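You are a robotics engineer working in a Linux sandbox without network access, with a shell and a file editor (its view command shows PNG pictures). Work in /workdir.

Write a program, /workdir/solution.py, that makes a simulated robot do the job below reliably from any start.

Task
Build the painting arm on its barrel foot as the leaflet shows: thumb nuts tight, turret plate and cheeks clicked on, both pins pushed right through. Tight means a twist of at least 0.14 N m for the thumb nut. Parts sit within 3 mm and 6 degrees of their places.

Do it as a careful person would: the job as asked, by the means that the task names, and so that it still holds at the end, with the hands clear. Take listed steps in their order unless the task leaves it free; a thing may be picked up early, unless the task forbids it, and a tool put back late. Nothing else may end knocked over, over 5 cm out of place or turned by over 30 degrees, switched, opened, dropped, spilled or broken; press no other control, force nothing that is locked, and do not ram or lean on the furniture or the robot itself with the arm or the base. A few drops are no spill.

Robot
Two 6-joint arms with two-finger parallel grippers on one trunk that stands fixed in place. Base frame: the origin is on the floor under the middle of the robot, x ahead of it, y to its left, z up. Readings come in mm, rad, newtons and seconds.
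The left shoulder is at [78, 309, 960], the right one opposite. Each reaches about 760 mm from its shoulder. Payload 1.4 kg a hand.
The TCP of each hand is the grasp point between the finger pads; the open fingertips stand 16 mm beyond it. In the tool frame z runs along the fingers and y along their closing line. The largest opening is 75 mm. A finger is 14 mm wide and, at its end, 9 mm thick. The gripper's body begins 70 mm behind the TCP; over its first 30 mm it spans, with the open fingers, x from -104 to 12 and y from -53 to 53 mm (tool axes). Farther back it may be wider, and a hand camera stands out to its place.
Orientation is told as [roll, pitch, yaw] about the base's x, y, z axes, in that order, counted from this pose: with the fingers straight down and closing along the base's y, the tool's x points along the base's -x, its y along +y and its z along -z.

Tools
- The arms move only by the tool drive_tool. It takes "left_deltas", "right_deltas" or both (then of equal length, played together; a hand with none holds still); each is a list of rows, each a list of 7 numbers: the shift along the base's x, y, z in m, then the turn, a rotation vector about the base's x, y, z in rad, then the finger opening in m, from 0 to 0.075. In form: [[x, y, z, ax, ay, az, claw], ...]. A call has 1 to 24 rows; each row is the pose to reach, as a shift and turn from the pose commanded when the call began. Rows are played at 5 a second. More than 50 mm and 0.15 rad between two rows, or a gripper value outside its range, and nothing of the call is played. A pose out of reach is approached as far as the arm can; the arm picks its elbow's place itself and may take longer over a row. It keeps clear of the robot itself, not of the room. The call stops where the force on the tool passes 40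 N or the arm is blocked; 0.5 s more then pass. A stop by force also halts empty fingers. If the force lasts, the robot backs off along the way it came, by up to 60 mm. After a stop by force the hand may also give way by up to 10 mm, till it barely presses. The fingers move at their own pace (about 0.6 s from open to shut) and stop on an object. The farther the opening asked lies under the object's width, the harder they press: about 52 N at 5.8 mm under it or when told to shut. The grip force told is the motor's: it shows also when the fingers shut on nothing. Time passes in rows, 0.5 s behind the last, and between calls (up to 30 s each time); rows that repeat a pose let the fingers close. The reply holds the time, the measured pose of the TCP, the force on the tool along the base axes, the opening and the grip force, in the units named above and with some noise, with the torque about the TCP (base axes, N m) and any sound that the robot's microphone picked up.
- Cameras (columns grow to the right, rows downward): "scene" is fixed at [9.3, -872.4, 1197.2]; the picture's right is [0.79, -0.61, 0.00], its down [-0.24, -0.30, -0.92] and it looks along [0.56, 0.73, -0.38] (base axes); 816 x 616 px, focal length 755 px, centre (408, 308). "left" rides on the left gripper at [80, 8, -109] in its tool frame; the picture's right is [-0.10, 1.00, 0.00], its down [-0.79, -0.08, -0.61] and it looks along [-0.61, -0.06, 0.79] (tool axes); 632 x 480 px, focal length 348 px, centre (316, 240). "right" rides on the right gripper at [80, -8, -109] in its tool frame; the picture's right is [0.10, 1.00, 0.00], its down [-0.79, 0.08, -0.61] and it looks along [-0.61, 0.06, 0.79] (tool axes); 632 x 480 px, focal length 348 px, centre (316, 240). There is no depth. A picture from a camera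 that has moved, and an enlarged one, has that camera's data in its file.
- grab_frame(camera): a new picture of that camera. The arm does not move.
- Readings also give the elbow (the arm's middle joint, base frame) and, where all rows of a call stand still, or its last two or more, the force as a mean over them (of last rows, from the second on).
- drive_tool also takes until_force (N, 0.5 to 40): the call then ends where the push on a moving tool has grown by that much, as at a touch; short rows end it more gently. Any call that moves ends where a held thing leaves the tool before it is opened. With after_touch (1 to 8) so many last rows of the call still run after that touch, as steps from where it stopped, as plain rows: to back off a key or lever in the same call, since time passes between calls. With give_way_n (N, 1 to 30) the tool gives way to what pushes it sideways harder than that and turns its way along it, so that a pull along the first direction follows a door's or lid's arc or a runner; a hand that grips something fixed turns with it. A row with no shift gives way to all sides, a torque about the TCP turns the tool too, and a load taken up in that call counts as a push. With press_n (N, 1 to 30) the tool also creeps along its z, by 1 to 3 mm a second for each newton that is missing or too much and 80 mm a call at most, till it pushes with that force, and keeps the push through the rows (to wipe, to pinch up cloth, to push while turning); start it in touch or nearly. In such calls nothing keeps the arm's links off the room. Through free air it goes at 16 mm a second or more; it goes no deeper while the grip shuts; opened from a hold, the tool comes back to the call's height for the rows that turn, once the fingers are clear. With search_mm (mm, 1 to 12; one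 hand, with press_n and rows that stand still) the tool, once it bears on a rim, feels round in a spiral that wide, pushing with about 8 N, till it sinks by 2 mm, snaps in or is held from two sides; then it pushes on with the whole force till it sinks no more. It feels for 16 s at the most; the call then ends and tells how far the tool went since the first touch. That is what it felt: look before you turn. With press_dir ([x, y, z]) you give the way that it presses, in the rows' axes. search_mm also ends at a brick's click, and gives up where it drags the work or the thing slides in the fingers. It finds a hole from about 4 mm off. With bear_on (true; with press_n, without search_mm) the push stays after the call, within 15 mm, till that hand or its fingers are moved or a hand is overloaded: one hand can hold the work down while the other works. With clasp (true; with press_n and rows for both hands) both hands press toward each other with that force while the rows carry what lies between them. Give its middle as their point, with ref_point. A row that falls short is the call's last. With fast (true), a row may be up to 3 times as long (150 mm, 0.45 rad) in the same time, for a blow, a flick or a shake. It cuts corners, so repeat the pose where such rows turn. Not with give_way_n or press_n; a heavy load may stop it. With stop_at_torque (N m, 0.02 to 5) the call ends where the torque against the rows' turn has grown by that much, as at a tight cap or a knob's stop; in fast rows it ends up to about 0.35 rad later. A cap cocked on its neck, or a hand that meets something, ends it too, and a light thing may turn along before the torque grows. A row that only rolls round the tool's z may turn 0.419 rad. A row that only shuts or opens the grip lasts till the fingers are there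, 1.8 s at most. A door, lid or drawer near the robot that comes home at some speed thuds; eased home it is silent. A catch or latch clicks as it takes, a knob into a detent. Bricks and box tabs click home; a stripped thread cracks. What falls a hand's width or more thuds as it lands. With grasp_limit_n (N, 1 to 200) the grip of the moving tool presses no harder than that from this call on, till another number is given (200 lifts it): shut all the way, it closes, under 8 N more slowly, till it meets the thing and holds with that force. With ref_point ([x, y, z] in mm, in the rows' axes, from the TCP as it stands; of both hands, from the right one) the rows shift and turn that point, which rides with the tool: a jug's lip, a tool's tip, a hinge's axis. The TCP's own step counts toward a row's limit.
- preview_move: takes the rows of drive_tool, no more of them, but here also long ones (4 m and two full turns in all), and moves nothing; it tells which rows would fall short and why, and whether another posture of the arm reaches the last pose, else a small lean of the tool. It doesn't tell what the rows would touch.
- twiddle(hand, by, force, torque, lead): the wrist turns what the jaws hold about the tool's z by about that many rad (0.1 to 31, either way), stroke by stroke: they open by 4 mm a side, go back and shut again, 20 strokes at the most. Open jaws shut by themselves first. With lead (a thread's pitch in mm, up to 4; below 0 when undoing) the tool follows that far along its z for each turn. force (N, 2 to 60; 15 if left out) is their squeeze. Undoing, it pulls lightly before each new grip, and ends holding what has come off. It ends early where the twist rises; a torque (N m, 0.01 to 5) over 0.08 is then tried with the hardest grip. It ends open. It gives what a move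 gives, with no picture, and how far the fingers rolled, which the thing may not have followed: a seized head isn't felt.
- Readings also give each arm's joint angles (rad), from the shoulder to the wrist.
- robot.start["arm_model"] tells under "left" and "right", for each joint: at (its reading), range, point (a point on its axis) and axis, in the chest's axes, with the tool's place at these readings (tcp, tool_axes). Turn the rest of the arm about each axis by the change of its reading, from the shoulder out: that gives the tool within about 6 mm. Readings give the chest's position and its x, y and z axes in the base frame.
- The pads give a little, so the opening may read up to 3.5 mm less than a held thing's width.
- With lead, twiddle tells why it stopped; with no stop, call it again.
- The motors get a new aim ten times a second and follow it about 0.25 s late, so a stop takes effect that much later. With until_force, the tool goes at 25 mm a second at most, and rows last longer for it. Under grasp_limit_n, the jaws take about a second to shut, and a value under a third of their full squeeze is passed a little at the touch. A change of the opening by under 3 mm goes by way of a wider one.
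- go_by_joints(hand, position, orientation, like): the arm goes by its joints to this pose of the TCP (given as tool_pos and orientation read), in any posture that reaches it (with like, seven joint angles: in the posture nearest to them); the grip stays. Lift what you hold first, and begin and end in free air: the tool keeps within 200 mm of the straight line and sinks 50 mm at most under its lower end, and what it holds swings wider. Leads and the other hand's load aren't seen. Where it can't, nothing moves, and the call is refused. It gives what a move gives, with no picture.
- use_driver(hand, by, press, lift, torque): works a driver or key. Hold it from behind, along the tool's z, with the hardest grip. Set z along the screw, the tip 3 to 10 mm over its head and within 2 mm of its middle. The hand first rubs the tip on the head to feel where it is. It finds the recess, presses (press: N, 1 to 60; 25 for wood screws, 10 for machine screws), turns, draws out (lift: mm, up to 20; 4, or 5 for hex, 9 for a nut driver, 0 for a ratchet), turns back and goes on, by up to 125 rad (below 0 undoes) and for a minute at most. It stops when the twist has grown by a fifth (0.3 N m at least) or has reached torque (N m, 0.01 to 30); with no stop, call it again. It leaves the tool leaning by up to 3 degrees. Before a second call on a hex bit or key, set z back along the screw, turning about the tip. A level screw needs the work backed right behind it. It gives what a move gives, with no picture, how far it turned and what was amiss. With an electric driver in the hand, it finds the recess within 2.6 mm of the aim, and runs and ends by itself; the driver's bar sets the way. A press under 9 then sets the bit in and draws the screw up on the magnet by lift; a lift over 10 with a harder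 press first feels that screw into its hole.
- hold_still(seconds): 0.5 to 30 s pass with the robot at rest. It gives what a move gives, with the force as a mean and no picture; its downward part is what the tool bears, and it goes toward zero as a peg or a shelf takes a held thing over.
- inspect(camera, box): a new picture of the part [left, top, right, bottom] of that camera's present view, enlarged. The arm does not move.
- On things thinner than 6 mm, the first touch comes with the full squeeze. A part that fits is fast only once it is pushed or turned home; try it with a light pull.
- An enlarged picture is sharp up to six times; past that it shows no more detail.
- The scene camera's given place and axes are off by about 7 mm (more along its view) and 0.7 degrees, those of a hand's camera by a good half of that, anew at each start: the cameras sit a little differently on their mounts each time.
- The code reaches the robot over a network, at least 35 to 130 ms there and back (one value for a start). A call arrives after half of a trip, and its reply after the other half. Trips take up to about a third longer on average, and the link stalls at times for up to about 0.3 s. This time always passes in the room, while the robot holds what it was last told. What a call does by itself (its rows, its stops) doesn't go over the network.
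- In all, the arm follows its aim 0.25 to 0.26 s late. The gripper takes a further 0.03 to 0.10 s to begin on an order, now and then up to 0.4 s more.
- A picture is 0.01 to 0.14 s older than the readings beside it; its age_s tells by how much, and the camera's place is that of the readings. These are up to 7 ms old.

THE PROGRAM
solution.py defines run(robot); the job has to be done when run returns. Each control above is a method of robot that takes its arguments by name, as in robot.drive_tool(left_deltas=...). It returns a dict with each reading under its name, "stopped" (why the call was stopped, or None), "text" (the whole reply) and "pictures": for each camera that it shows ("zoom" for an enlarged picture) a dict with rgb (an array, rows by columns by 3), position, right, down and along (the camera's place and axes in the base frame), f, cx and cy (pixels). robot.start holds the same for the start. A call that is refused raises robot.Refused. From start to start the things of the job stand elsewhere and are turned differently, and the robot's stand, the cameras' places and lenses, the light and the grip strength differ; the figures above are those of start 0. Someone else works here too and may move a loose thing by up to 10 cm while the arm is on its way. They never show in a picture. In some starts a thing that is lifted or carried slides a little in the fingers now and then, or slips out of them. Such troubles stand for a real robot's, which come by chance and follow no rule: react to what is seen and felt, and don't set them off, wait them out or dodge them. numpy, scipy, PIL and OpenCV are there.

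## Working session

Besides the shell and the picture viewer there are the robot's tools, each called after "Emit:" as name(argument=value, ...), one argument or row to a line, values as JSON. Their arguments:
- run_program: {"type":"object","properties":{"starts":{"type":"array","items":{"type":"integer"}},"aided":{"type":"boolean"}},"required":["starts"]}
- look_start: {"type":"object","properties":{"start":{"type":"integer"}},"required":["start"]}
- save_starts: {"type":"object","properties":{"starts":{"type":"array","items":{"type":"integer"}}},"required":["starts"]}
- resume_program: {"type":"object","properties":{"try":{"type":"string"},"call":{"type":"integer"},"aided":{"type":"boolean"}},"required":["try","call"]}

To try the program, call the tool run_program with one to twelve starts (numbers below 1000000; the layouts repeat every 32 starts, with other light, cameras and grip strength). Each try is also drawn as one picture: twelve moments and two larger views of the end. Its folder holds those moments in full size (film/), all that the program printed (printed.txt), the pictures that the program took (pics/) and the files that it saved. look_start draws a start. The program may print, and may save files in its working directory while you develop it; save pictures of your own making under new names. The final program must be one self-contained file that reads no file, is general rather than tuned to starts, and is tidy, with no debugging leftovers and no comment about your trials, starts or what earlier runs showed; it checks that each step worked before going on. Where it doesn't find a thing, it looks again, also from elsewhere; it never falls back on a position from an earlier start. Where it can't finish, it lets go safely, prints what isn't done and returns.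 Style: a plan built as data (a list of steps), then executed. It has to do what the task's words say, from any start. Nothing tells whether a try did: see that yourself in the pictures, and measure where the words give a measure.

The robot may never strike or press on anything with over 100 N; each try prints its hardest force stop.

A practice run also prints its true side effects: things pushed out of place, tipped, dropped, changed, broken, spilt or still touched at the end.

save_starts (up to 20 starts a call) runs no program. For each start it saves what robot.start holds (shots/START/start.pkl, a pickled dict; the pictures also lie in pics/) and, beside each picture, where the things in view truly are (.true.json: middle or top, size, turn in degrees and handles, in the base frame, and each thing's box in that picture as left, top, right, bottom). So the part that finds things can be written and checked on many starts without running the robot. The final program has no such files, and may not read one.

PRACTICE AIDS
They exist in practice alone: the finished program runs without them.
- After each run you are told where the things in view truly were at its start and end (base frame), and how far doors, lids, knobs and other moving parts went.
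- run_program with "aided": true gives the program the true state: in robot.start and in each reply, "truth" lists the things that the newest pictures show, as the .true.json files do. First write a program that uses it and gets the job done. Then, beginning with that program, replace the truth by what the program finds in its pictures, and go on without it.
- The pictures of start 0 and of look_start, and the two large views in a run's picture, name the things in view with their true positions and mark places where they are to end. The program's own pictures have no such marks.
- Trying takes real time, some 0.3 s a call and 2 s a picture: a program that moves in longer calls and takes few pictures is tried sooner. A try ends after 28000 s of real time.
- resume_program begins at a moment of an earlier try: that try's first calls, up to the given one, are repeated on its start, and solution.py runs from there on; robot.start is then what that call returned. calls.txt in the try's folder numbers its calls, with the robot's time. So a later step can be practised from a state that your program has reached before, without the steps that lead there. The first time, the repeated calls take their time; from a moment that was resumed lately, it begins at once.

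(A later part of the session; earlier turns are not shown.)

```bash
cd /workdir; cat src/50_grasp.py src/55_plan.py
```

```text
# ---------------------------------------------------------------- choosing grasps

PUT_DOWN_COST = 3.0


@dataclass
class Grasps:
    """Ways to take hold of a part: tool poses in its frame by [variant, family], with a width and a cost each."""
    tools: np.ndarray
    widths: np.ndarray
    costs: np.ndarray


@functools.cache
def grasps_of(kind, fine=False):
    """The proper grasps of a part; if fine, in small steps and with the makeshift ones."""
    found, points = [], kind.shape.cover(2.5)
    for (point, axis, width, cost), side, turn, (depth, extra) in itertools.product(
            [grip for grip in kind.grips if fine or grip[3] < MAKESHIFT], (1, -1),
            np.arange(0, 360, 3 if fine else 10) * DEG, ((7, 0), (11, 0.15), (13.5, 0.5))):
        z = rot(axis * turn) @ (EX if axis[2] else EZ)
        T = pose(point - depth * z, np.column_stack([np.cross(side * axis, z), side * axis, z]))
        x, y, z = put(inv(T), points).T
        under_finger = (x < 8.5) & np.any([(z < end + 1.5) & (x > back - 1.5) for end, back, _ in FINGER_STEPS], 0)
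        if not ((under_finger & (np.abs(y) > width / 2 + 0.8)) | (z < np.where(x < 16, -58, -95))).any():
            found.append((T, width, cost + extra))
    tools, widths, costs = (np.array(column) for column in zip(*found))
    return Grasps(np.array(kind.variants)[:, None] @ tools, widths, costs)


def rough_grasps(kind, T):
    """Grasps of the part at T that may be askew, for the fingers to square it as they close.

    Returns them in the mat's frame, with the gaps they need as their widths, and (square grasp, width) for each.
    """
    fine, own, found = grasps_of(kind, True), Room([(kind.shape, T)]), []
    square = (T @ fine.tools).reshape(-1, 4, 4)
    widths, costs = (np.tile(column, len(fine.tools)) for column in (fine.widths, fine.costs))
    alike = np.round(square[:, :3] * (6, 6, 25, 0.7)).reshape(len(square), -1)
    index = np.unique(alike + 0.0, axis=0, return_index=True)[1]
    index = index[square[index, 2, 2] < -0.2]
    square, widths, costs = square[index], widths[index], costs[index]
    line, pads = square[:, :3, 1], square[:, :3, 3] + 9 * square[:, :3, 2]
    levelling = np.arcsin(line[:, 2:].clip(-1, 1)) * unit(np.cross(EZ, line))
    for yaw, share in itertools.product(vec(0, 12, -12, 24, -24) * DEG, (0, 0.5, 1)):
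        R = rz(yaw) @ Rotation.from_rotvec(share * levelling).as_matrix()
        tools = square.copy()
        tools[:, :3, :3], tools[:, :3, 3] = R @ square[:, :3, :3], pads - 9 * (R @ square[:, :3, 2:3])[..., 0]
        skew = np.hypot(yaw, share * norm(levelling, axis=1))
        gaps = np.minimum(widths + 36 * np.sin(skew), WIDEST - 8)
        ok = (skew < 29 * DEG) & ((share == 0) | (norm(levelling, axis=1) > 8 * DEG))
        askew = ok & (skew > 0)
        ok[askew] = own.takes_hand(tools[askew], gaps[askew] + 6, (0, 0, 0))
        found.append((tools[ok], gaps[ok], (costs + 5 * skew)[ok], square[ok], widths[ok]))
    tools, gaps, costs, square, widths = (np.concatenate(column) for column in zip(*found))
    return Grasps(tools[None], gaps, costs), list(zip(inv(T) @ square, widths))


def pokes_at(point, way):
    """The ways to set the shut fingertips 4 mm short of a point, so as to push it along the way."""
    tip, found = box(-7, 7, -8.5, 8.5, 6, 16.3), []
    for yaw, pitch, roll in itertools.product(*(np.arange(*r) * DEG for r in ((0, 360, 15), (0, 80, 10), (0, 360, 30)))):
        R = rz(yaw) @ ry(-pitch) @ rz(roll - yaw) @ DOWN
        corners = tip @ R.T
        foremost = corners[corners @ way > (corners @ way).max() - 2.5]
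        if len(foremost) > 1 and (pitch or not yaw):
            found.append(pose(point - 4 * way - foremost.mean(0), R))
    return Grasps(np.array([found]), np.full(len(found), -8.0), np.zeros(len(found)))


def flat_tops(kind, T):
    """Up to three points on top of a lying part that a fingertip can bear on, with their cost."""
    top, points = Room([(kind.shape, T)]), put(T, kind.shape.cover(2.5))
    around = top.headroom(points[:, None] + layer(circle(0, 0, 4, 8), 0), 0) + MARGINS[0]
    points, found = points[(np.abs(around) < 3).all(1)], []
    while len(points) and len(found) < 3:
        away = norm((points - put(T, kind.middle))[:, :2], axis=1)
        found.append((points[away.argmin()], away.min() / 40))
        points = points[norm(points - found[-1][0], axis=1) > 25]
    return found


@dataclass
class Move:
    """A hold on a part, and what it is for: to fit it, to put it down at 'rest', to tow it or to drag it to 'rest'.

    The part is first taken to be turned by 'relabel', which leaves it looking the same. The hand goes to 'grasp'
    with its fingers over 'gap' apart; as they close to 'width', the part settles into the hold 'square'.
    """
    purpose: str
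    arm: Arm
    cost: float
    grasp: np.ndarray
    gap: float
    square: np.ndarray | None = None
    width: float = 0.0
    relabel: np.ndarray = field(default_factory=pose)
    rest: np.ndarray | None = None


@dataclass
class Stopover:
    """A pose to put a part down in, the costs of its holds by [arm, family], and the cost of lying so."""
    T: np.ndarray
    holds: np.ndarray
    cost: float
    exact: np.ndarray | None = None


class Holds:
    """Rates the holds on a part in a room. Shunned are tool poses that have failed."""

    def __init__(self, room, arms, kind, grasps=None, shunned=()):
        self.room, self.arms, self.kind, self.shunned = room, arms, kind, shunned
        self.grasps = grasps or grasps_of(kind)

    def at(self, T, way=-EZ, stroke=20.0, among=True, rough=False):
        """The cost of each [arm, variant, family] hold on the part at T, where it comes in along the way."""
        tools = T @ self.grasps.tools
        costs = np.full((len(self.arms), *tools.shape[:2]), np.inf)
        for arm, out, allowed in zip(self.arms, costs, np.broadcast_to(among, costs.shape)):
            index = np.nonzero(allowed & (tools[..., 2, 2] < 0.1))
            at, widths = tools[index], self.grasps.widths[index[1]]
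            q = arm.rough_joints(np.array([at, shifted(at, -(stroke + 12) * way), backed(at, 35)]))
            spare = np.minimum(leeway(q), q[..., 2] - 0.35).min(0)
            wrist = put(inv(arm.chest), at[:, :3, 3] - 170 * at[:, :3, 2])
            ok = (spare > 0.08) & (arm.side * wrist[:, 1] < 170)
            ok[ok] = off_the_trunk(inv(arm.base()) @ at[ok])
            checks = [(at, 8, True)] + ([] if rough else [(at, 8, False), (at, 0, False), (backed(at, 20), 8, False),
                                                          (shifted(at, -stroke * way), 0, False)])
            for poses, extra, hull_only in checks:
                ok[ok] = self.room.takes_hand(poses[ok], (widths[ok] + extra).clip(0), TIGHT, hull_only)
            cost = np.arccos((at[:, :3, 2] @ way).clip(-1, 1)) + 4 * (0.3 - spare).clip(0) + 0.1 * np.abs(q[0, :, 5])
            cost[ok] += 0.5 * ~self.room.takes_hand(at[ok], widths[ok] + 14, ROOMY, rough)
            for T_failed in self.shunned:
                alike = (at[:, :3, :3] * T_failed[:3, :3]).sum((1, 2)) > 2.85
                cost += 1.5 * (alike & (norm(at[:, :3, 3] - T_failed[:3, 3], axis=1) < 20))
            out[index] = np.where(ok, cost, np.inf)
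        return costs

    def alike(self, grasp):
        """Which [variant, family] grasps differ little from this one."""
        return np.abs((self.grasps.tools - grasp)[..., :3, :] * (50, 50, 50, 1)).max((2, 3)) < 11

    def distinct(self, costs, most):
        """The cheapest (arm, variant, family) entries whose holds differ clearly."""
        costs = costs.copy()
        for _ in range(most):
            if not np.isfinite(costs).any():
                return
            a, variant, family = np.unravel_index(costs.argmin(), costs.shape)
            costs[a, self.alike(self.grasps.tools[variant, family])[:costs.shape[1]]] = np.inf
            yield a, variant, family

    def spots(self):
        """Some open places on the mat."""
        cell = MAP_CELLS[1]
        bare = np.abs(self.room.heights(1) - MARGINS[1]) < 0.1
        space = cv2.distanceTransform(bare.astype(np.uint8), cv2.DIST_L2, 5) * cell
        for _ in range(6):
            i, j = np.unravel_index(space.argmax(), space.shape)
            yield np.r_[MAP_LOW + vec(i, j) * cell, 0]
            cv2.circle(space, (int(j), int(i)), int(80 / cell), 0, -1)

    def stopovers(self):
        """Poses in which the part can be put down, their holds rated roughly."""
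        found, spots, flat = [], list(self.spots()), Room([])
        for rest, lean in self.kind.rests:
            rest = shifted(rest, -put(rest, self.kind.shape.centre) * (1, 1, 0))
            tools = shifted(rest @ self.grasps.tools, TABLE * EZ)
            among = flat.takes_hand(tools.reshape(-1, 4, 4), np.tile(self.grasps.widths + 8, len(tools)), TIGHT, True)
            for spot, yaw in itertools.product(spots, np.arange(0, 359 / self.kind.symmetry(rest), 30) * DEG):
                T = pose(spot, rz(yaw)) @ rest
                shadow = put(T, self.kind.shape.cover(5)) * (1, 1, 0)
                clear, spacious = (np.abs(self.room.headroom(shadow, k) + MARGINS[k]).max() < 0.1 for k in (2, 3))
                if clear and among.any():
                    costs = self.at(T, among=among.reshape(tools.shape[:2]), rough=True)
                    found.append(Stopover(T, costs.min(1), PUT_DOWN_COST + 0.15 / lean + 0.7 * (not spacious)))
        return found

    def sweeps(self, nut):
        """(arm, first grasp, angle) for turning the nut about its axis, the best first."""
        costs = self.at(nut, stroke=8) + self.grasps.costs
        worst, options = costs, []
        for steps in range(1, 9):
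            worst = np.maximum(worst, np.roll(costs, steps, 1))
            options += [(worst[index] + 6 / steps, index, steps) for index in self.distinct(worst, 4)]
        return [(self.arms[a], self.grasps.tools[variant, family], steps * 2 * np.pi / costs.shape[1])
                for _, (a, variant, family), steps in sorted(options)]


class Planner(Holds):
    """Finds how to bring a part to a step's goal, by way of put-downs on the mat where one grasp won't do."""

    def __init__(self, room, arms, step, goal, shunned=()):
        super().__init__(room, arms, step.kind, None, shunned)
        self.step, self.goal = step, goal
        self.places = np.min([self.at(shifted(goal, -slack * step.way), step.way, step.stroke - slack) + 0.4 * k
                              for k, slack in enumerate(step.slacks)], 0)

    def outlook(self):
        """The cost still to come for each [arm, family] hold, and for each stopover."""
        to_go, values = self.places.min(1), []
        for _ in range(4):
            values = [stop.cost + (stop.holds + self.grasps.costs + to_go).min() for stop in self.stopovers]
            to_go = np.min([to_go] + [stop.holds + value for stop, value in zip(self.stopovers, values)], 0)
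        return to_go, values

    def value(self, picks):
        """The cost of the whole way to the goal, given the costs of the first holds."""
        picks = picks.min(1) + self.grasps.costs
        direct = (picks + self.places.min(1)).min()
        return direct if direct < PUT_DOWN_COST + 1.5 else (picks + self.outlook()[0]).min()

    def ways_on(self, picks):
        """The best stopovers to go to with these picks, rated exactly, and the cost from each on."""
        while True:
            values = self.outlook()[1]
            totals = [(picks.min(1) + stop.holds).min() + value for stop, value in zip(self.stopovers, values)]
            best = [(self.stopovers[k], values[k]) for k in np.argsort(totals)[:min(6, np.isfinite(totals).sum())]]
            unsure = [stop for stop, _ in best if stop.exact is None]
            if not unsure:
                return best
            for stop in unsure:
                stop.exact = self.at(stop.T)
                stop.holds = stop.exact.min(1)

    def moves(self, T, picks, direct=True):
        """The first moves of the plans that lead from T to the goal, the best first."""
        picks = picks + self.grasps.costs
        moves = self.pairs(picks, self.places, None, 12) if direct else []
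        yield from (move for move in moves if move.cost < PUT_DOWN_COST + 1.5 and self.deliverable(move))
        moves = [move for move in moves if move.cost >= PUT_DOWN_COST + 1.5]
        self.stopovers = [stop for stop in self.stopovers if pieces(T, stop.T, 25) > 1]
        for stop, value in self.ways_on(picks):
            moves += self.pairs(picks, stop.exact + value, stop.T, 3)
        yield from filter(self.deliverable, sorted(moves, key=lambda move: move.cost))

    def pairs(self, picks, places, rest, most):
        """The cheapest pairs of a pick and a place with the same hold."""
        variants, moves = self.kind.variants, []
        for a, _, family in self.distinct((picks.min(1) + places.min(1))[:, None], most):
            costs = picks[a, :, family, None] + places[a, :, family] + 0.4 * (1 - np.eye(len(variants)))
            i, j = np.unravel_index(costs.argmin(), costs.shape)
            hold = self.grasps.tools[j, family], self.grasps.widths[family]
            moves.append(Move("fit" if rest is None else "put down", self.arms[a], costs[i, j], *hold, *hold,
                              variants[i] @ inv(variants[j]), rest))
        return sorted(moves, key=lambda move: move.cost)

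    def deliverable(self, move):
        """Whether the arm can bring the part to where the move sets it down."""
        step, load = self.step, Part(self.kind, self.goal, None, inv(move.grasp))
        above = shifted(self.goal, -(step.stroke + 12) * step.way) if move.rest is None else shifted(move.rest, 15 * EZ)
        passable = self.room.passable(move.arm, above @ move.grasp, move.width, load)
        if move.rest is None and not passable:
            self.places[self.arms.index(move.arm), self.alike(move.grasp)] = np.inf
        return passable


class Fetcher(Holds):
    """Finds how to get a part out of a place where no proper grasp fits."""

    def __init__(self, room, arms, kind, T, shunned=()):
        grasps, self.squares = rough_grasps(kind, T)
        super().__init__(room, arms, kind, grasps, shunned)
        self.T, self.points = T, put(T, kind.shape.cover(5))
        self.others = Room([body for body in room.bodies if body[0] is not MAT and body[0] is not LEAFLET])

    def bumps(self, points, room, level, lift):
        """Whether the part would come nearer to anything at these points than it is now, and than the margin."""
        now, then = (room.headroom(p + lift * EZ, level).min() for p in (self.points, points))
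        return then < min(now, 0) - 1

    def tows(self, way, far):
        """Moves that lift the part out with a rough grasp, the best first."""
        costs = self.at(pose(), way, far) + self.grasps.costs
        for a, _, k in self.distinct(costs, 20):
            tool, (square, width) = self.grasps.tools[0, k], self.squares[k]
            if not self.bumps(put(tool @ inv(square), self.kind.shape.cover(5)), self.others, 1, 20):
                yield Move("tow", self.arms[a], costs[a, 0, k], inv(self.T) @ tool, self.grasps.widths[k], square, width)

    def slides(self):
        """The shifts that the part has room for and that make it easier to get, with their cost."""
        def distance(points):
            return min(norm((points.mean(0) - arm.shoulder())[:2]) for arm in self.arms)

        for way in layer(circle(0, 0, 1, 16), 0):
            for far in range(10, 330, 10):
                moved = self.points + far * way
                if self.bumps(moved, self.room, 0, 2) or self.bumps(moved, self.others, 2, 8) or moved[:, 0].min() < TABLE_EDGE + 15:
                    break
                if far in (20, 50, 80, 120, 160, 210, 260, 320):
                    costs = self.at(pose(far * way), rough=True) + self.grasps.costs
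                    if np.isfinite(costs).any():
                        yield costs.min() - 0.6 * np.log(np.isfinite(costs).sum()) + far / 100, min(far, 160) * way
                    elif 500 < distance(moved) < distance(self.points) - 12:
                        yield distance(moved) / 20, min(far, 160) * way

    def drags(self):
        """Moves that drag the part along under a fingertip, the best first."""
        moves, with_part = [], Room(self.room.bodies + [(self.kind.shape, self.T)])
        slides = sorted(self.slides(), key=lambda slide: slide[0])[:12]
        for point, extra in flat_tops(self.kind, self.T):
            pokes = pokes_at(point, -EZ)
            starts = Holds(with_part, self.arms, self.kind, pokes, self.shunned).at(pose())
            tips = Holds(self.room, self.arms, self.kind, pokes)
            for ease, shift in slides:
                costs = starts
                for share in np.linspace(1, 0, int(norm(shift) / 25) + 2)[:-1]:
                    costs = np.maximum(costs, tips.at(pose(share * shift - 4 * EZ), among=np.isfinite(costs)))
                moves += [Move("drag", self.arms[a], ease + extra + costs[a, 0, k], inv(self.T) @ pokes.tools[0, k], 0,
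                               rest=shifted(self.T, shift)) for a, _, k in tips.distinct(costs, 2)]
        return sorted(moves, key=lambda move: move.cost)


# ---------------------------------------------------------------- the plan

@dataclass(eq=False)
class Step:
    """One part to fit. Its place is given in the frame of the earlier step's part that takes it."""
    name: str
    kind: Kind
    on: str
    place: tuple
    stroke: float                 # how far it goes in
    home: tuple | None = None     # its holder on the mat, if it has one
    way: np.ndarray = field(default_factory=lambda: -EZ)
    nose: tuple = (0, 0, 0)       # the point that goes in first
    back: tuple | None = None     # where a fingertip may push it home
    slacks: tuple = (0,)          # how far short of its place it may be let go
    finish: str = "seat"          # seat, screw, click or push


PLAN = [
    Step("battery", BATTERY, "barrel", (0, -33.6, 12), 34, back=(0, 0, 48.3), slacks=(0, 5, 10)),
    Step("base servo", SERVO, "barrel", (0, 0, 18), 28, nose=(0, 10, 0), back=(0, 0, 59.8), slacks=(0, 5, 12)),
    Step("far spacer", SPACER, "barrel", (42, 0, 46), 30, slacks=(0, 6, 12)),
    Step("near spacer", SPACER, "barrel", (-42, 0, 46), 30, slacks=(0, 6, 12)),
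    Step("bridge plate", BRIDGE, "barrel", (0, 0, 58), 20, home=(-35, 125, 8), slacks=(0, 3)),
    Step("far thumb nut", NUT, "barrel", (42, 0, 63), 13, slacks=(5.5,), finish="screw"),
    Step("near thumb nut", NUT, "barrel", (-42, 0, 63), 13, slacks=(5.5,), finish="screw"),
    Step("bearing ring", RING, "base servo", (0, 0, 45), 15, home=(-30, 205, 8), slacks=(0, 2, 4)),
    Step("turret plate", TURRET, "base servo", (0, 0, 51), 9, home=(70, 180, 8), back=(0, 0, 9.9), finish="click"),
    Step("far cheek", CHEEK, "turret plate", (15.1, 24.5, 0), 10, home=(70, 280, 1), back=(0, 0, 53.9), finish="click"),
    Step("near cheek", CHEEK, "turret plate", (-15.1, 24.5, 0), 10, home=(-5, 280, 1), back=(0, 0, 53.9), finish="click"),
    Step("upper link", LINK, "turret plate", (0, 24.5, 3.8), 50, home=(80, -320, 0), back=(0, 0, 114)),
    Step("shoulder pin", SHOULDER_PIN, "upper link", (-18.1, 0, 38.2), 44, home=(-130, -130, 15), way=EX,
         nose=(44, 0, 0), back=(-12, 0, 0), slacks=(10, 18, 26), finish="push"),
    Step("forearm", FOREARM, "upper link", (0, 0, 100.2), 31, nose=(0, 0, -14)),
    Step("elbow pin", ELBOW_PIN, "upper link", (-11.9, 0, 100.2), 32, home=(-130, -190, 15), way=EX,
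         nose=(32, 0, 0), back=(-12, 0, 0), slacks=(6, 12, 18), finish="push"),
    Step("wrist block", BLOCK, "forearm", (0, -83.9, 2.1), 19.5, back=(0, 0, 21.8), slacks=(0, 5)),
    Step("wrist servo", WRIST_SERVO, "wrist block", (0, 18, 9.9), 12, back=(5.55, 0, 29.9), slacks=(0, 3, 6)),
    Step("brush", BRUSH, "wrist block", (0, -18, 21.8), 68, home=(-80, -310, 70), nose=(0, 0, -68),
         back=(0, 0, 21.9), slacks=(3, 12, 25)),
]
```

```bash
cd /workdir; sed -n 1,300p src/70_build.py
```

```text
# ---------------------------------------------------------------- handling parts

class Handler(Scout):
    def examine(self, arm, part, *doubts):
        """Measures the part from where the hand is, and gives it up as lost if it isn't there."""
        views = self.watch(arm, part.centre, 2 * part.shape.radius + 25)
        seen = self.refit(part, views, *doubts)
        show("examine", views, [(part.shape, part.T)])  # DEV
        if not seen:
            self.lose(part)
            raise Trouble("the part is not where it should be")
        return views

    def refit_held(self, arm, views):
        """Measures the held part, which may have slid or swung between the pads."""
        part, tool = arm.load, arm.tool()
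        pads = put(tool, 7 * EZ)
        slides = [levered(spread((s, 0.6, s), (1.5, 3 * s, 1.5), tool[:3, :3]), part.centre - pads) for s in (2, 5)]
        if part.settling is None:
            seen = self.refit(part, views, spread(0.4, 0.7), *slides, least=0.27)
        else:
            others = [tool @ part.settling, halfway(part.T, tool @ part.settling)]
            seen = self.refit(part, views, spread(0.4, 0.7), slides[0] + spread(1, 4), others=others, least=0.27)
        swung = [nudged(part.T, np.r_[0, 0, 0, a * DEG * tool[:3, 1]], pads) for a in range(-105, 106, 15) if a]
        seen = seen or self.refit(part, views, slides[0] + spread(1, 2), others=swung)
        part.in_hand = inv(tool) @ part.T
        if not seen:
            raise Trouble("the part has shifted in the fingers")

    def approach(self, part, move):
        """How wide to open the fingers for the move, and the pose to look at the part from."""
        grasp, room = part.T @ move.relabel @ move.grasp, self.room(part)
        way_in = np.array([backed(grasp, back) for back in (0, 10, 20)])
        opening = move.gap and next((move.gap + extra for extra in (20, 14)
                                     if room.takes_hand(way_in, move.gap + extra + 2, TIGHT).all()), move.gap + 8)
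        room = self.room()
        for back, height in ((60, 70), (45, 60), (35, 45), (35, 0)):
            T = backed(grasp, back)
            T = shifted(T, max(0, height - put(T, 16 * EZ)[2]) * EZ)
            q = move.arm.joints(T)
            if leeway(q) > 0.06 and room.takes_path(move.arm, np.array([q]), ROOMY, [opening]):
                break
        return T, opening

    def draw_near(self, part, move):
        """Brings the hand before the part and measures it anew; returns the tool's pose for the move."""
        arm = move.arm
        self.take_up(arm)
        self.travel(arm, *self.approach(part, move))
        self.review()
        if self.lost:
            raise Trouble("a part has been moved")
        before = part.T
        views = self.examine(arm, part, spread(0.5, 1), spread((4, 4, 1), (2, 2, 8)))
        if len(part.kind.flips) > 1 and not part.handled:
            sights = sights_of(views, self.bodies(part), part.centre, part.shape.radius + 8)
            fits = [judged(part.kind, part.T @ flip, False, 1.2, sights, None, 2000) for flip in part.kind.flips]
            log("flips", [(f.score, f.evidence) for f in fits])  # DEV
            part.T = max(fits, key=lambda fit: fit.evidence * (1.15 if fit is fits[0] else 1)).T
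        grasp = part.T @ move.relabel @ move.grasp
        if pieces(before, part.T, 20) > 3 or not self.room(part).takes_hand(
                shifted(grasp, 1.5 * EZ)[None], max(arm.opening - 3, 0), TIGHT)[0]:
            raise Trouble("the part lies otherwise than it seemed to")
        part.T, part.handled = part.T @ move.relabel, True
        self.shunned.append(grasp)
        return grasp

    def pick(self, part, move, lift):
        arm, grasp = move.arm, self.draw_near(part, move)
        self.glide(arm, backed(grasp, 24))
        for _ in range(2):
            stopped = self.straight(arm, grasp, 5, until_force=15)["stopped"]
            log("at grasp", gap(arm.tool(), grasp), arm.force)  # DEV
            if norm(gap(arm.tool(), grasp)[:3]) < 1.7:
                break
            if not stopped:
                arm.aim_checks = 1
                arm.check_aim()
        opening = arm.opening
        if norm(gap(arm.tool(), grasp)[:3]) < 5:
            self.grip(arm, move.width - 7)
        log("closed", move.width, arm.width, gap(arm.tool(), grasp), arm.force)  # DEV
        if not move.width - 3.3 < arm.width < move.gap + (0.7 if move.gap == move.width else 6):
            self.grip(arm, opening)
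            self.straight(arm, backed(arm.tool(), 35), 10)
            self.examine(arm, part, spread(0.5, 1), spread((4, 4, 1), (2, 2, 8)))
            raise Trouble("the fingers did not close on the part")
        views = self.look(arm, (part.centre, 2 * part.shape.radius + 15))
        tool = arm.tool()
        held = nudged(pose(), gap(pose(), inv(tool) @ grasp) * (1, 0, 1, 0, 1, 0))
        part.T, part.cov = tool @ held @ inv(move.square), spread((0.6, 0.6, 0.6), (1, 1.5, 1), tool[:3, :3])
        if move.purpose == "tow":
            part.settling, askew = inv(tool) @ part.T, tool @ held @ inv(move.grasp)
            self.refit(part, views, spread(0, 0), spread(2, 4), others=[halfway(part.T, askew), askew])
        else:
            part.settling = None
            self.refit(part, views, spread(0, 0))
        show("closed", views, [(part.shape, part.T), *arm.bodies()[:2]])  # DEV
        arm.load, part.in_hand, part.stuck, part.clarity = part, inv(tool) @ part.T, False, 0.0
        if self.straight(arm, shifted(tool, lift), 10, until_force=25)["stopped"]:
            self.release(arm)
            raise Trouble("the part would not come free")
        self.shunned.pop()
        log("lifted", arm.width, gap(pose(), part.in_hand @ move.grasp))  # DEV

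    def release(self, arm):
        part, arm.load = arm.load, None
        reply = self.drive(arm, [], arm.width + 9.5, 1)
        if part:
            part.clicked |= "snap" in reply.get("heard", "")
        self.straight(arm, backed(arm.tool(), 35), 10)

    def put_down(self, arm, rest):
        part = arm.load
        self.travel(arm, shifted(rest, 15 * EZ) @ inv(part.in_hand))
        with contextlib.suppress(Trouble):
            self.refit_held(arm, self.watch(arm, part.centre, 2 * part.shape.radius + 25))
        self.glide(arm, shifted(rest, 5 * EZ) @ inv(part.in_hand))
        self.straight(arm, shifted(rest, -1.5 * EZ) @ inv(part.in_hand), 1.5)
        log("put down", gap(part.T, rest), arm.force)  # DEV
        self.release(arm)
        part.T, part.cov = rest, lying_doubt(1.5, 2, False)
        self.examine(arm, part, spread(0, 0), spread((4, 4, 1), (2, 2, 8)))

    def resting_place(self, arm):
        """Where on the mat the held part can be put down, in whatever way its hold allows; None if nowhere."""
        part, room = arm.load, self.room(arm.load)
        held = Grasps(np.array(part.kind.variants)[:, None] @ inv(part.in_hand), vec(arm.width), vec(0))
        holds = Holds(room, [arm], part.kind, held)
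        rests = [stop.T @ part.kind.variants[costs.argmin()]
                 for stop in sorted(holds.stopovers, key=lambda stop: stop.holds.min() + stop.cost)[:20]
                 for costs in [holds.at(stop.T)] if np.isfinite(costs.min())]
        lowest = np.r_[put(part.T, part.shape.hull), put(arm.tool(), FINGER_TIP.hull)][:, 2].min()
        rests += [shifted(part.T, spot - (*part.centre[:2], lowest - 3)) for spot in holds.spots()]
        return next((rest for rest in rests
                     if room.passable(arm, shifted(rest, 15 * EZ) @ inv(part.in_hand), arm.width, part)), None)

    def set_aside(self, arm):
        with contextlib.suppress(Trouble):
            self.refit_held(arm, self.watch(arm, arm.load.centre, 2 * arm.load.shape.radius + 25))
        rest = self.resting_place(arm)
        if rest is None:
            raise Trouble("there is no place to put the part down")
        self.put_down(arm, rest)

    def drag(self, part, move):
        """Drags the part along under the shut fingertips."""
        arm, shift = move.arm, gap(part.T, move.rest)[:3]
        start = self.draw_near(part, move)
        self.glide(arm, shifted(start, 6 * EZ))
        self.straight(arm, shifted(start, -5 * EZ), 3, until_force=8)
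        path = [shifted(arm.aimed(), share * shift) for share in np.linspace(0, 1, 21)[1:]]
        self.press(arm, -EZ, 3, 4, path)
        log("dragged", shift, gap(start, arm.tool()), arm.force)  # DEV
        part.T = shifted(part.T, gap(start, arm.tool())[:3] * (1, 1, 0))
        self.straight(arm, backed(shifted(arm.tool(), 20 * EZ), 25), 10)
        self.lose(part)
        self.search()


# ---------------------------------------------------------------- fitting parts

PITCH, RUNNING_GRIP, FULL_GRIP, TIGHT_TWIST = 1.0, 15, 200, 0.25
PLAY = spread(0.2, 0.2), spread((1.5, 1.5, 1), 1.5)    # how far a fitted part may have moved: hardly, or within its play


class Fitter(Handler):
    def goal(self, step):
        parent = self.fitted.get(step.on)
        return (parent.T if parent else self.goal(next(s for s in PLAN if s.name == step.on))) @ pose(step.place)

    def miss(self, part, step):
        """The shift and turn that would bring the part's nose, or that of a look-alike pose, to its place."""
        goal = self.goal(step) @ pose(step.nose)
        V = max(step.kind.variants, key=lambda V: ((part.T @ V)[:3, :3] * goal[:3, :3]).sum())
        return gap(part.T @ V @ pose(step.nose), goal)

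    def short(self, part, step):
        return self.miss(part, step)[:3] @ step.way

    def aside(self, part, step):
        miss = self.miss(part, step)[:3]
        return miss - (miss @ step.way) * step.way

    def tilt(self, part, step):
        turn = self.miss(part, step)[3:]
        return norm(np.cross(turn, step.way) if len(step.kind.variants) > 4 else turn)

    def engaged(self, part, step):
        return (norm(self.aside(part, step)) < 3.5 and self.tilt(part, step) < 10 * DEG
                and -3 < self.short(part, step) < step.stroke + 2)

    def on_rim(self, part, step):
        return self.short(part, step) > step.stroke - 3.5

    def tool_at(self, arm, step, short):
        """The tool's pose with the held part that far short of its place."""
        return shifted(self.goal(step), -short * step.way) @ inv(arm.load.in_hand)

    def check(self, arm, part, step, *doubts):
        """Measures a part that has been let go, and the one that takes it."""
        self.refit(self.fitted[step.on], self.examine(arm, part, *doubts), *PLAY)

    def sight(self, arm, step):
        """Measures the held part and the one that takes it."""
        part, parent = arm.load, self.fitted[step.on]
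        mouth = put(shifted(self.goal(step), -step.stroke * step.way), step.nose)
        views = self.watch(arm, (mouth + part.centre) / 2, 2 * part.shape.radius + norm(mouth - part.centre) / 2 + 25)
        self.refit(parent, views, *PLAY)
        self.refit_held(arm, views)
        show("sight", views, [(part.shape, part.T), (parent.shape, parent.T)])  # DEV
        log("MISS", self.miss(part, step), arm.force)  # DEV

    def line_up(self, arm, step):
        for _ in range(4):
            arm.aim_checks = min(arm.aim_checks, 1)
            self.glide(arm, self.tool_at(arm, step, step.stroke + 4))
            self.sight(arm, step)
            if norm(self.aside(arm.load, step)) < 1.0:
                break

    def depth(self, arm, step):
        """How far short of its place the hand has room to bring the part."""
        room = self.room(arm.load)
        for short in np.arange(step.slacks[0], step.slacks[-1] + 3.1):
            tool = self.tool_at(arm, step, short)
            if leeway(arm.joints(tool)) > 0.04 and all(room.takes_hand(tool[None], arm.width + extra, TIGHT)[0] for extra in (1, 7)):
                return short
        raise Trouble("the hand has no room with the part held so")

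    def push(self, arm, step, depth):
        """Pushes the part in, slowly at the mouth, till it is that far short of its place or meets something."""
        part, end = arm.load, depth - (2 if depth == step.slacks[0] else 0.5)
        for _ in range(3):
            now = self.short(part, step)
            shorts = [*np.arange(now - 0.8, step.stroke - 3, -0.8), *np.arange(min(now, step.stroke) - 3, end, -3.5), end]
            stopped = self.through(arm, [self.tool_at(arm, step, s) for s in shorts], until_force=8)["stopped"]
            log("pushed", self.miss(part, step), arm.force)  # DEV
            if self.short(part, step) < depth + 1.5 and not self.on_rim(part, step):
                return
            if not stopped or self.short(part, step) > now - 1.5 or -1 < step.stroke - self.short(part, step) < 3.5:
                break
        self.sight(arm, step)

    def wipe(self, arm, step):
        """Slides the part that bears on the rim across its hole, with a light push."""
        aside = self.aside(arm.load, step)
        middle = self.tool_at(arm, step, step.stroke - 3.5)
        self.through(arm, [shifted(middle, far * unit(aside))
                           for far in (*np.arange(-norm(aside), 2.6, 0.6), 1.5, 0.5, 0)])

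    def insert(self, arm, step):
        part = arm.load
        part.bound_for = [shifted(self.goal(step), -share * step.stroke * step.way) for share in (0, 0.3, 0.6)]
        self.travel(arm, self.tool_at(arm, step, step.stroke + 12))
        self.sight(arm, step)
        self.shunned.append(self.tool_at(arm, step, 0))
        for attempt in range(5):
            self.line_up(arm, step)
            depth = self.depth(arm, step)
            self.push(arm, step, depth)
            if self.on_rim(part, step):
                if attempt % 2:
                    self.press(arm, step.way, 4, 10, search_mm=7)
                else:
                    self.wipe(arm, step)
                log("felt", attempt, self.miss(part, step), arm.force)  # DEV
                self.push(arm, step, depth)
            if not self.on_rim(part, step):
                if step.finish == "click" and not part.clicked:
                    self.press(arm, step.way, 12, 10)
                    self.sight(arm, step)
                if part.clicked or self.short(part, step) < step.slacks[-1] + 3.5:
                    return self.shunned.pop()
            out = step.stroke + 5 - self.short(part, step)
            if self.straight(arm, shifted(arm.tool(), -out * step.way), 5, until_force=25)["stopped"]:
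                return None
            arm.aim_checks = 0
            arm.check_aim()
        raise Trouble("the part would not go in")

    def poke(self, part, step, beyond):
        """Pushes the part home with the shut fingertips, aiming that far beyond its place."""
        pokes, left, room = pokes_at(vec(*step.back), step.way), max(self.short(part, step), 0), self.room()
        holds = Holds(Room(self.bodies(part) + self.furniture + [(part.shape, self.goal(step))]), self.arms,
                      part.kind, pokes, self.shunned)
        for a, _, k in holds.distinct(holds.at(self.goal(step), step.way, left + 5), 30):
            arm, poke = self.arms[a], pokes.tools[0, k]
            if room.passable(arm, shifted(self.goal(step) @ poke, -(left + 15) * step.way), 0):
                break
        else:
            raise Trouble("no fingertip can get at the part")
        log("poke", arm.hand, left, poke)  # DEV
        self.take_up(arm)
        self.travel(arm, shifted(self.goal(step) @ poke, -(left + 15) * step.way), 0)
        self.check(arm, part, step, spread(0.5, 1))
        home = self.goal(step) @ poke
        self.glide(arm, shifted(home, -left * step.way))
        reply = self.straight(arm, shifted(home, (4 + beyond) * step.way), 2.5, until_force=10 + 2 * beyond)
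        part.clicked |= "snap" in reply.get("heard", "")
```

```bash
cd /workdir; sed -n 301,580p src/70_build.py
```

```text
        left = np.clip(gap(arm.tool(), home)[:3] @ step.way + 4, 0, left)
        log("poked", gap(arm.tool(), home), arm.force)  # DEV
        part.T = shifted(self.goal(step), -left * step.way)
        self.straight(arm, shifted(arm.tool(), -20 * step.way), 10)
        self.check(arm, part, step, spread(0.7, 1), spread(1 + 3 * np.abs(step.way), 3))

    def screw(self, nut, step):
        """Turns the nut down, stroke by stroke, and tightens it."""
        room = self.room()
        for arm, grasp, sweep in Holds(self.room(nut), self.arms, NUT, None, self.shunned).sweeps(self.goal(step)):
            if room.passable(arm, backed(self.goal(step) @ grasp, 40), 28):
                break
        else:
            raise Trouble("the fingers have no room to turn the nut")
        log("sweep", arm.hand, grasp, sweep / DEG)  # DEV

        def turned_to(a):
            return shifted(self.goal(step), height * EZ) @ pose(R=rz(-a)) @ grasp

        def stroke(end, pace, grip, twist):
            """Turns the nut with that grip, lets go and turns back; returns how far it got if the twist stopped it."""
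            self.drive(arm, [], 0, 1, grasp_limit_n=grip)
            held, start = abs(arm.width - 18.8) < 2, arm.tool()
            stopped = held and self.through(arm, map(turned_to, np.linspace(0, end, int(end / pace) + 2)[1:]),
                                            stop_at_torque=twist)["stopped"]
            got = -gap(start, arm.tool())[5]
            log("stroke", grip, arm.width, got / DEG, arm.torque * 100, arm.force)  # DEV
            self.drive(arm, [], 28, 1, grasp_limit_n=FULL_GRIP)
            self.through(arm, map(turned_to, np.linspace(got, 0, int(abs(got) / 0.13) + 3)[1:]))
            if not held:
                self.straight(arm, backed(arm.tool(), 35), 10)
                raise Trouble("the fingers did not close on the nut")
            return got if stopped else None

        def measured():
            nut.T, nut.cov = shifted(self.goal(step), height * EZ), spread((0.3, 0.3, 0.8), 0.3)
            self.examine(arm, nut, spread(0, 0))
            log("NUT", self.short(nut, step))  # DEV
            return self.short(nut, step)

        height = self.short(nut, step)
        self.take_up(arm)
        self.travel(arm, backed(turned_to(0), 35), 28)
        height = measured()
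        self.glide(arm, turned_to(0))
        heights = [height]
        while height > 0.6 and (len(heights) < 4 or height < heights[-4] - 0.8):
            for _ in range(3 if height > 1.3 else 1):
                height -= PITCH * sweep / (2 * np.pi)
                if stroke(sweep, 0.13, RUNNING_GRIP, 0.12) is not None:
                    break
            heights.append(height := measured())
        tight = 0
        while height < 1.5 and tight < 2 and len(heights) < 30:
            got = stroke(min(sweep, 1.0), 0.035, FULL_GRIP, TIGHT_TWIST)
            tight = 0 if got is None else tight + 1
            heights.append(height)
        height = measured()
        self.straight(arm, backed(arm.tool(), 35), 10)
        if tight < 2 or height > 1.2:
            raise Trouble("the nut did not come tight")


# ---------------------------------------------------------------- carrying out the plan

class Builder(Fitter):
    def part_for(self, step):
        parts = [part for part in self.loose() if part.kind is step.kind]
        if len(parts) == 1:
            return parts[0]
        return min(parts, key=lambda part: (not self.engaged(part, step),
                                            Holds(self.room(part), self.arms, part.kind).at(part.T, rough=True).min()))

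    def way_out(self, part, step):
        """The way along which the part sits where it is, and how far it has to go back to come free."""
        if self.engaged(part, step):
            return step.way, step.stroke + 8 - self.short(part, step)
        sunk = -self.room(part).headroom(put(part.T, part.shape.cover(4)), 1).min()
        return -EZ, float(np.clip(sunk + 6, 20, 80))

    def options(self, part, planner, direct, way, far):
        """The moves to go on with, the better sorts first."""
        room = self.room(part)
        picks = Holds(room, self.arms, part.kind, None, self.shunned).at(part.T, way, far)
        if np.isfinite(picks).any():
            yield from planner.moves(part.T, picks, direct)
        fetcher = Fetcher(room, self.arms, part.kind, part.T, self.shunned)
        yield from fetcher.tows(way, far)
        yield from fetcher.drags()

    def advance(self, part, planner, direct=True):
        """Makes the next move with the part; returns the arm if that now holds it for its place."""
        room, (way, far) = self.room(), self.way_out(part, planner.step)
        for move in self.options(part, planner, direct, way, far):
            if room.passable(move.arm, *self.approach(part, move)):
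                break
        else:
            raise Trouble("there is no way to take hold of the part")
        log("plan", move.purpose, move.arm.hand, move.cost, move.width, move.gap, move.rest, part.T @ move.relabel @ move.grasp)  # DEV
        if move.purpose == "drag":
            return self.drag(part, move)
        self.pick(part, move, -far * way)
        if move.purpose == "tow":
            return self.set_aside(move.arm)
        return move.arm if move.purpose == "fit" else self.put_down(move.arm, move.rest)

    def rooms_to_come(self, step):
        """The step's part, the room as it will be at that step, and the room that is free both now and then."""
        loose, added = self.loose(), []
        for earlier in PLAN[:PLAN.index(step) + 1]:
            if earlier.name not in self.fitted:
                loose.remove(part := next(p for p in loose if p.kind is earlier.kind))
                added.append((part.shape, self.goal(earlier)))
        stay = [(MAT, pose()), (STANDS, pose()), *[(p.shape, p.T) for p in [*loose, *self.fitted.values()]]]
        return part, Room(stay + added[:-1] + self.furniture), Room(self.bodies(part) + added[:-1] + self.furniture)

    def make_ready(self, step):
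        """Moves the step's part now, if it lies out of reach or the growing work would bar the way to it."""
        for _ in range(4):
            part, later, both = self.rooms_to_come(step)
            planner = Planner(both, self.arms, step, self.goal(step), self.shunned)
            then, now = (planner.value(Holds(room, self.arms, part.kind).at(part.T)) for room in (later, self.room(part)))
            log("ready", step.name, then, now)  # DEV
            if then < now + 1.5:
                return
            self.advance(part, planner, direct=False)

    def bring(self, part, step):
        """Brings the part into its place, or as near to it as the hand has room."""
        planner = Planner(self.room(part), self.arms, step, self.goal(step), self.shunned)
        for _ in range(7):
            if arm := self.advance(part, planner):
                break
        else:
            raise Trouble("the part could not be turned the right way")
        self.insert(arm, step)
        left = max(self.short(part, step), 0)
        self.release(arm)
        if step.finish in ("seat", "click"):
            part.T, part.cov = shifted(self.goal(step), -left / 2 * step.way), spread(0.4 + left / 3 * np.abs(step.way), 1)
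        self.check(arm, part, step, spread(0.5, 1), spread(1 + 3 * np.abs(step.way), 3))
        log("LET GO", self.miss(part, step), part.clicked)  # DEV

    def seated(self, part, step):
        if step.finish == "click":
            return part.clicked
        return self.short(part, step) < 1.5 and norm(self.aside(part, step)) < 2.5 and self.tilt(part, step) < 5 * DEG

    def fit(self, step):
        part = self.part_for(step)
        if not part.clicked and (part.stuck or not self.engaged(part, step)):
            self.bring(part, step)
        if not part.clicked and not self.engaged(part, step):
            raise Trouble("the part did not stay in its place")
        if step.finish == "screw":
            part.stuck = self.short(part, step) > step.stroke - 3.5
            if part.stuck:
                raise Trouble("the nut is not on its thread")
            self.screw(part, step)
        else:
            for beyond in (2.5, 4, 6) if step.back else ():
                if not self.seated(part, step):
                    self.poke(part, step, beyond * (2.5 if step.finish == "click" else 1))
            part.stuck = not self.seated(part, step)
            if part.stuck:
                raise Trouble("the part is not home")
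        log("PLACED", step.name, self.miss(part, step))  # DEV
        self.fitted[step.name] = part

    def let_down(self, arm):
        """Lowers the held part where it is, till it touches something, and lets go."""
        part = arm.load
        height = self.room(part).headroom(put(part.T, part.shape.cover(5)), 0).min()
        with contextlib.suppress(Trouble):
            self.straight(arm, shifted(arm.tool(), -max(height, 0) * EZ), 6, until_force=8)
        if arm.load:
            self.lose(part)
            self.release(arm)

    def back_away(self, arm):
        away = arm.tool() if arm.load else backed(arm.tool(), 30)
        self.straight(arm, shifted(away, 25 * EZ), 8, until_force=15)

    def clear_hands(self):
        """Puts down what is held and parks the arms; a hand that is hemmed in backs away first."""
        for arm in sorted(self.arms, key=lambda arm: not arm.load):
            for way_out in (self.back_away, self.let_down, None):
                try:
                    if arm.load:
                        self.set_aside(arm)
                    self.park(arm)
                    break
                except Trouble as error:
                    log("TROUBLE clearing", error)  # DEV
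                    if way_out is None:
                        raise
                    with contextlib.suppress(Trouble):
                        (way_out if arm.load else self.back_away)(arm)

    def persist(self, action, step, tries):
        """Tries the action till it works; after a trouble it clears the hands and looks where the parts are."""
        self.shunned, trouble = [], None
        for _ in range(tries):
            try:
                if trouble:
                    self.clear_hands()
                    self.review()
                if self.lost:
                    self.search()
                return action(step)
            except (Trouble, self.robot.Refused) as error:
                log("TROUBLE", step.name, error)  # DEV
                trouble = error
        raise Trouble(f"{step.name}: {trouble}")

    def loosened(self):
        """Looks at the finished arm from several sides; returns the steps whose parts have left their places."""
        middle, steps = vec(0, 0, 130), [step for step in PLAN if step.finish == "push" or step.on in ("forearm", "wrist block")]
        views = [view for arm in self.arms for view in self.visit(arm, [(middle, 0)], 300, (middle, 200))]
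        views.append(self.scene_view(middle, 220))
        for name in ("upper link", "forearm"):
            self.refit(self.fitted[name], views, *PLAY)
        faults = []
        for step in steps:
            part = self.fitted[step.name]
            if not self.refit(part, views, spread(0.5, 1), spread(2 + 2 * np.abs(step.way), 3), least=0.15):
                self.lose(part)
                return [*faults, step]
            log("WORK", step.name, self.miss(part, step))  # DEV
            faults += [] if self.seated(part, step) else [step]
        show("work", views, [(p.shape, p.T) for p in self.fitted.values()])  # DEV
        return faults

    def prepare(self):
        """Moves the parts that lie awkwardly; one that can't be got at is tried again after the others."""
        waiting = [step for step in PLAN if not step.home]
        if ONLY: waiting = [step for step in waiting if step.name in ONLY]  # DEV
        for step in waiting * 2:
            if step in waiting:
                with contextlib.suppress(Trouble):
                    self.persist(self.make_ready, step, 3)
                    waiting.remove(step)

    def build(self):
        if not self.arms:  # DEV
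            self.set_up()  # DEV
            checkpoint(self, "prepare")  # DEV
        if len(self.fitted) == 1 and not getattr(self, "prepared", 0):  # DEV
            self.prepare(); self.prepared = 1  # DEV
        #FINAL self.set_up()
        #FINAL self.prepare()
        for _ in range(3):
            for step in PLAN:
                if ONLY and step.name not in ONLY: continue  # DEV
                if step.name not in self.fitted:
                    checkpoint(self, step.name)  # DEV
                    if step.name == UPTO: return  # DEV
                    self.persist(self.fit, step, 8)
            checkpoint(self, "inspect")  # DEV
            faults = self.persist(lambda _: self.loosened(), PLAN[-1], 3)
            if not faults:
                return
            for step in faults:
                self.fitted.pop(step.name, None)
        raise Trouble("some parts do not stay in their places")


def run(robot):
    builder = Builder(robot)
    try:
        builder.build()
        print("The painting arm is built.")
    except (Trouble, robot.Refused) as error:
        print(f"Stopped: {error}.")
        print("Not done:", ", ".join(step.name for step in PLAN if step.name not in builder.fitted) or "the last check")
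    finally:
        with contextlib.suppress(Trouble, robot.Refused):
            builder.clear_hands()
```

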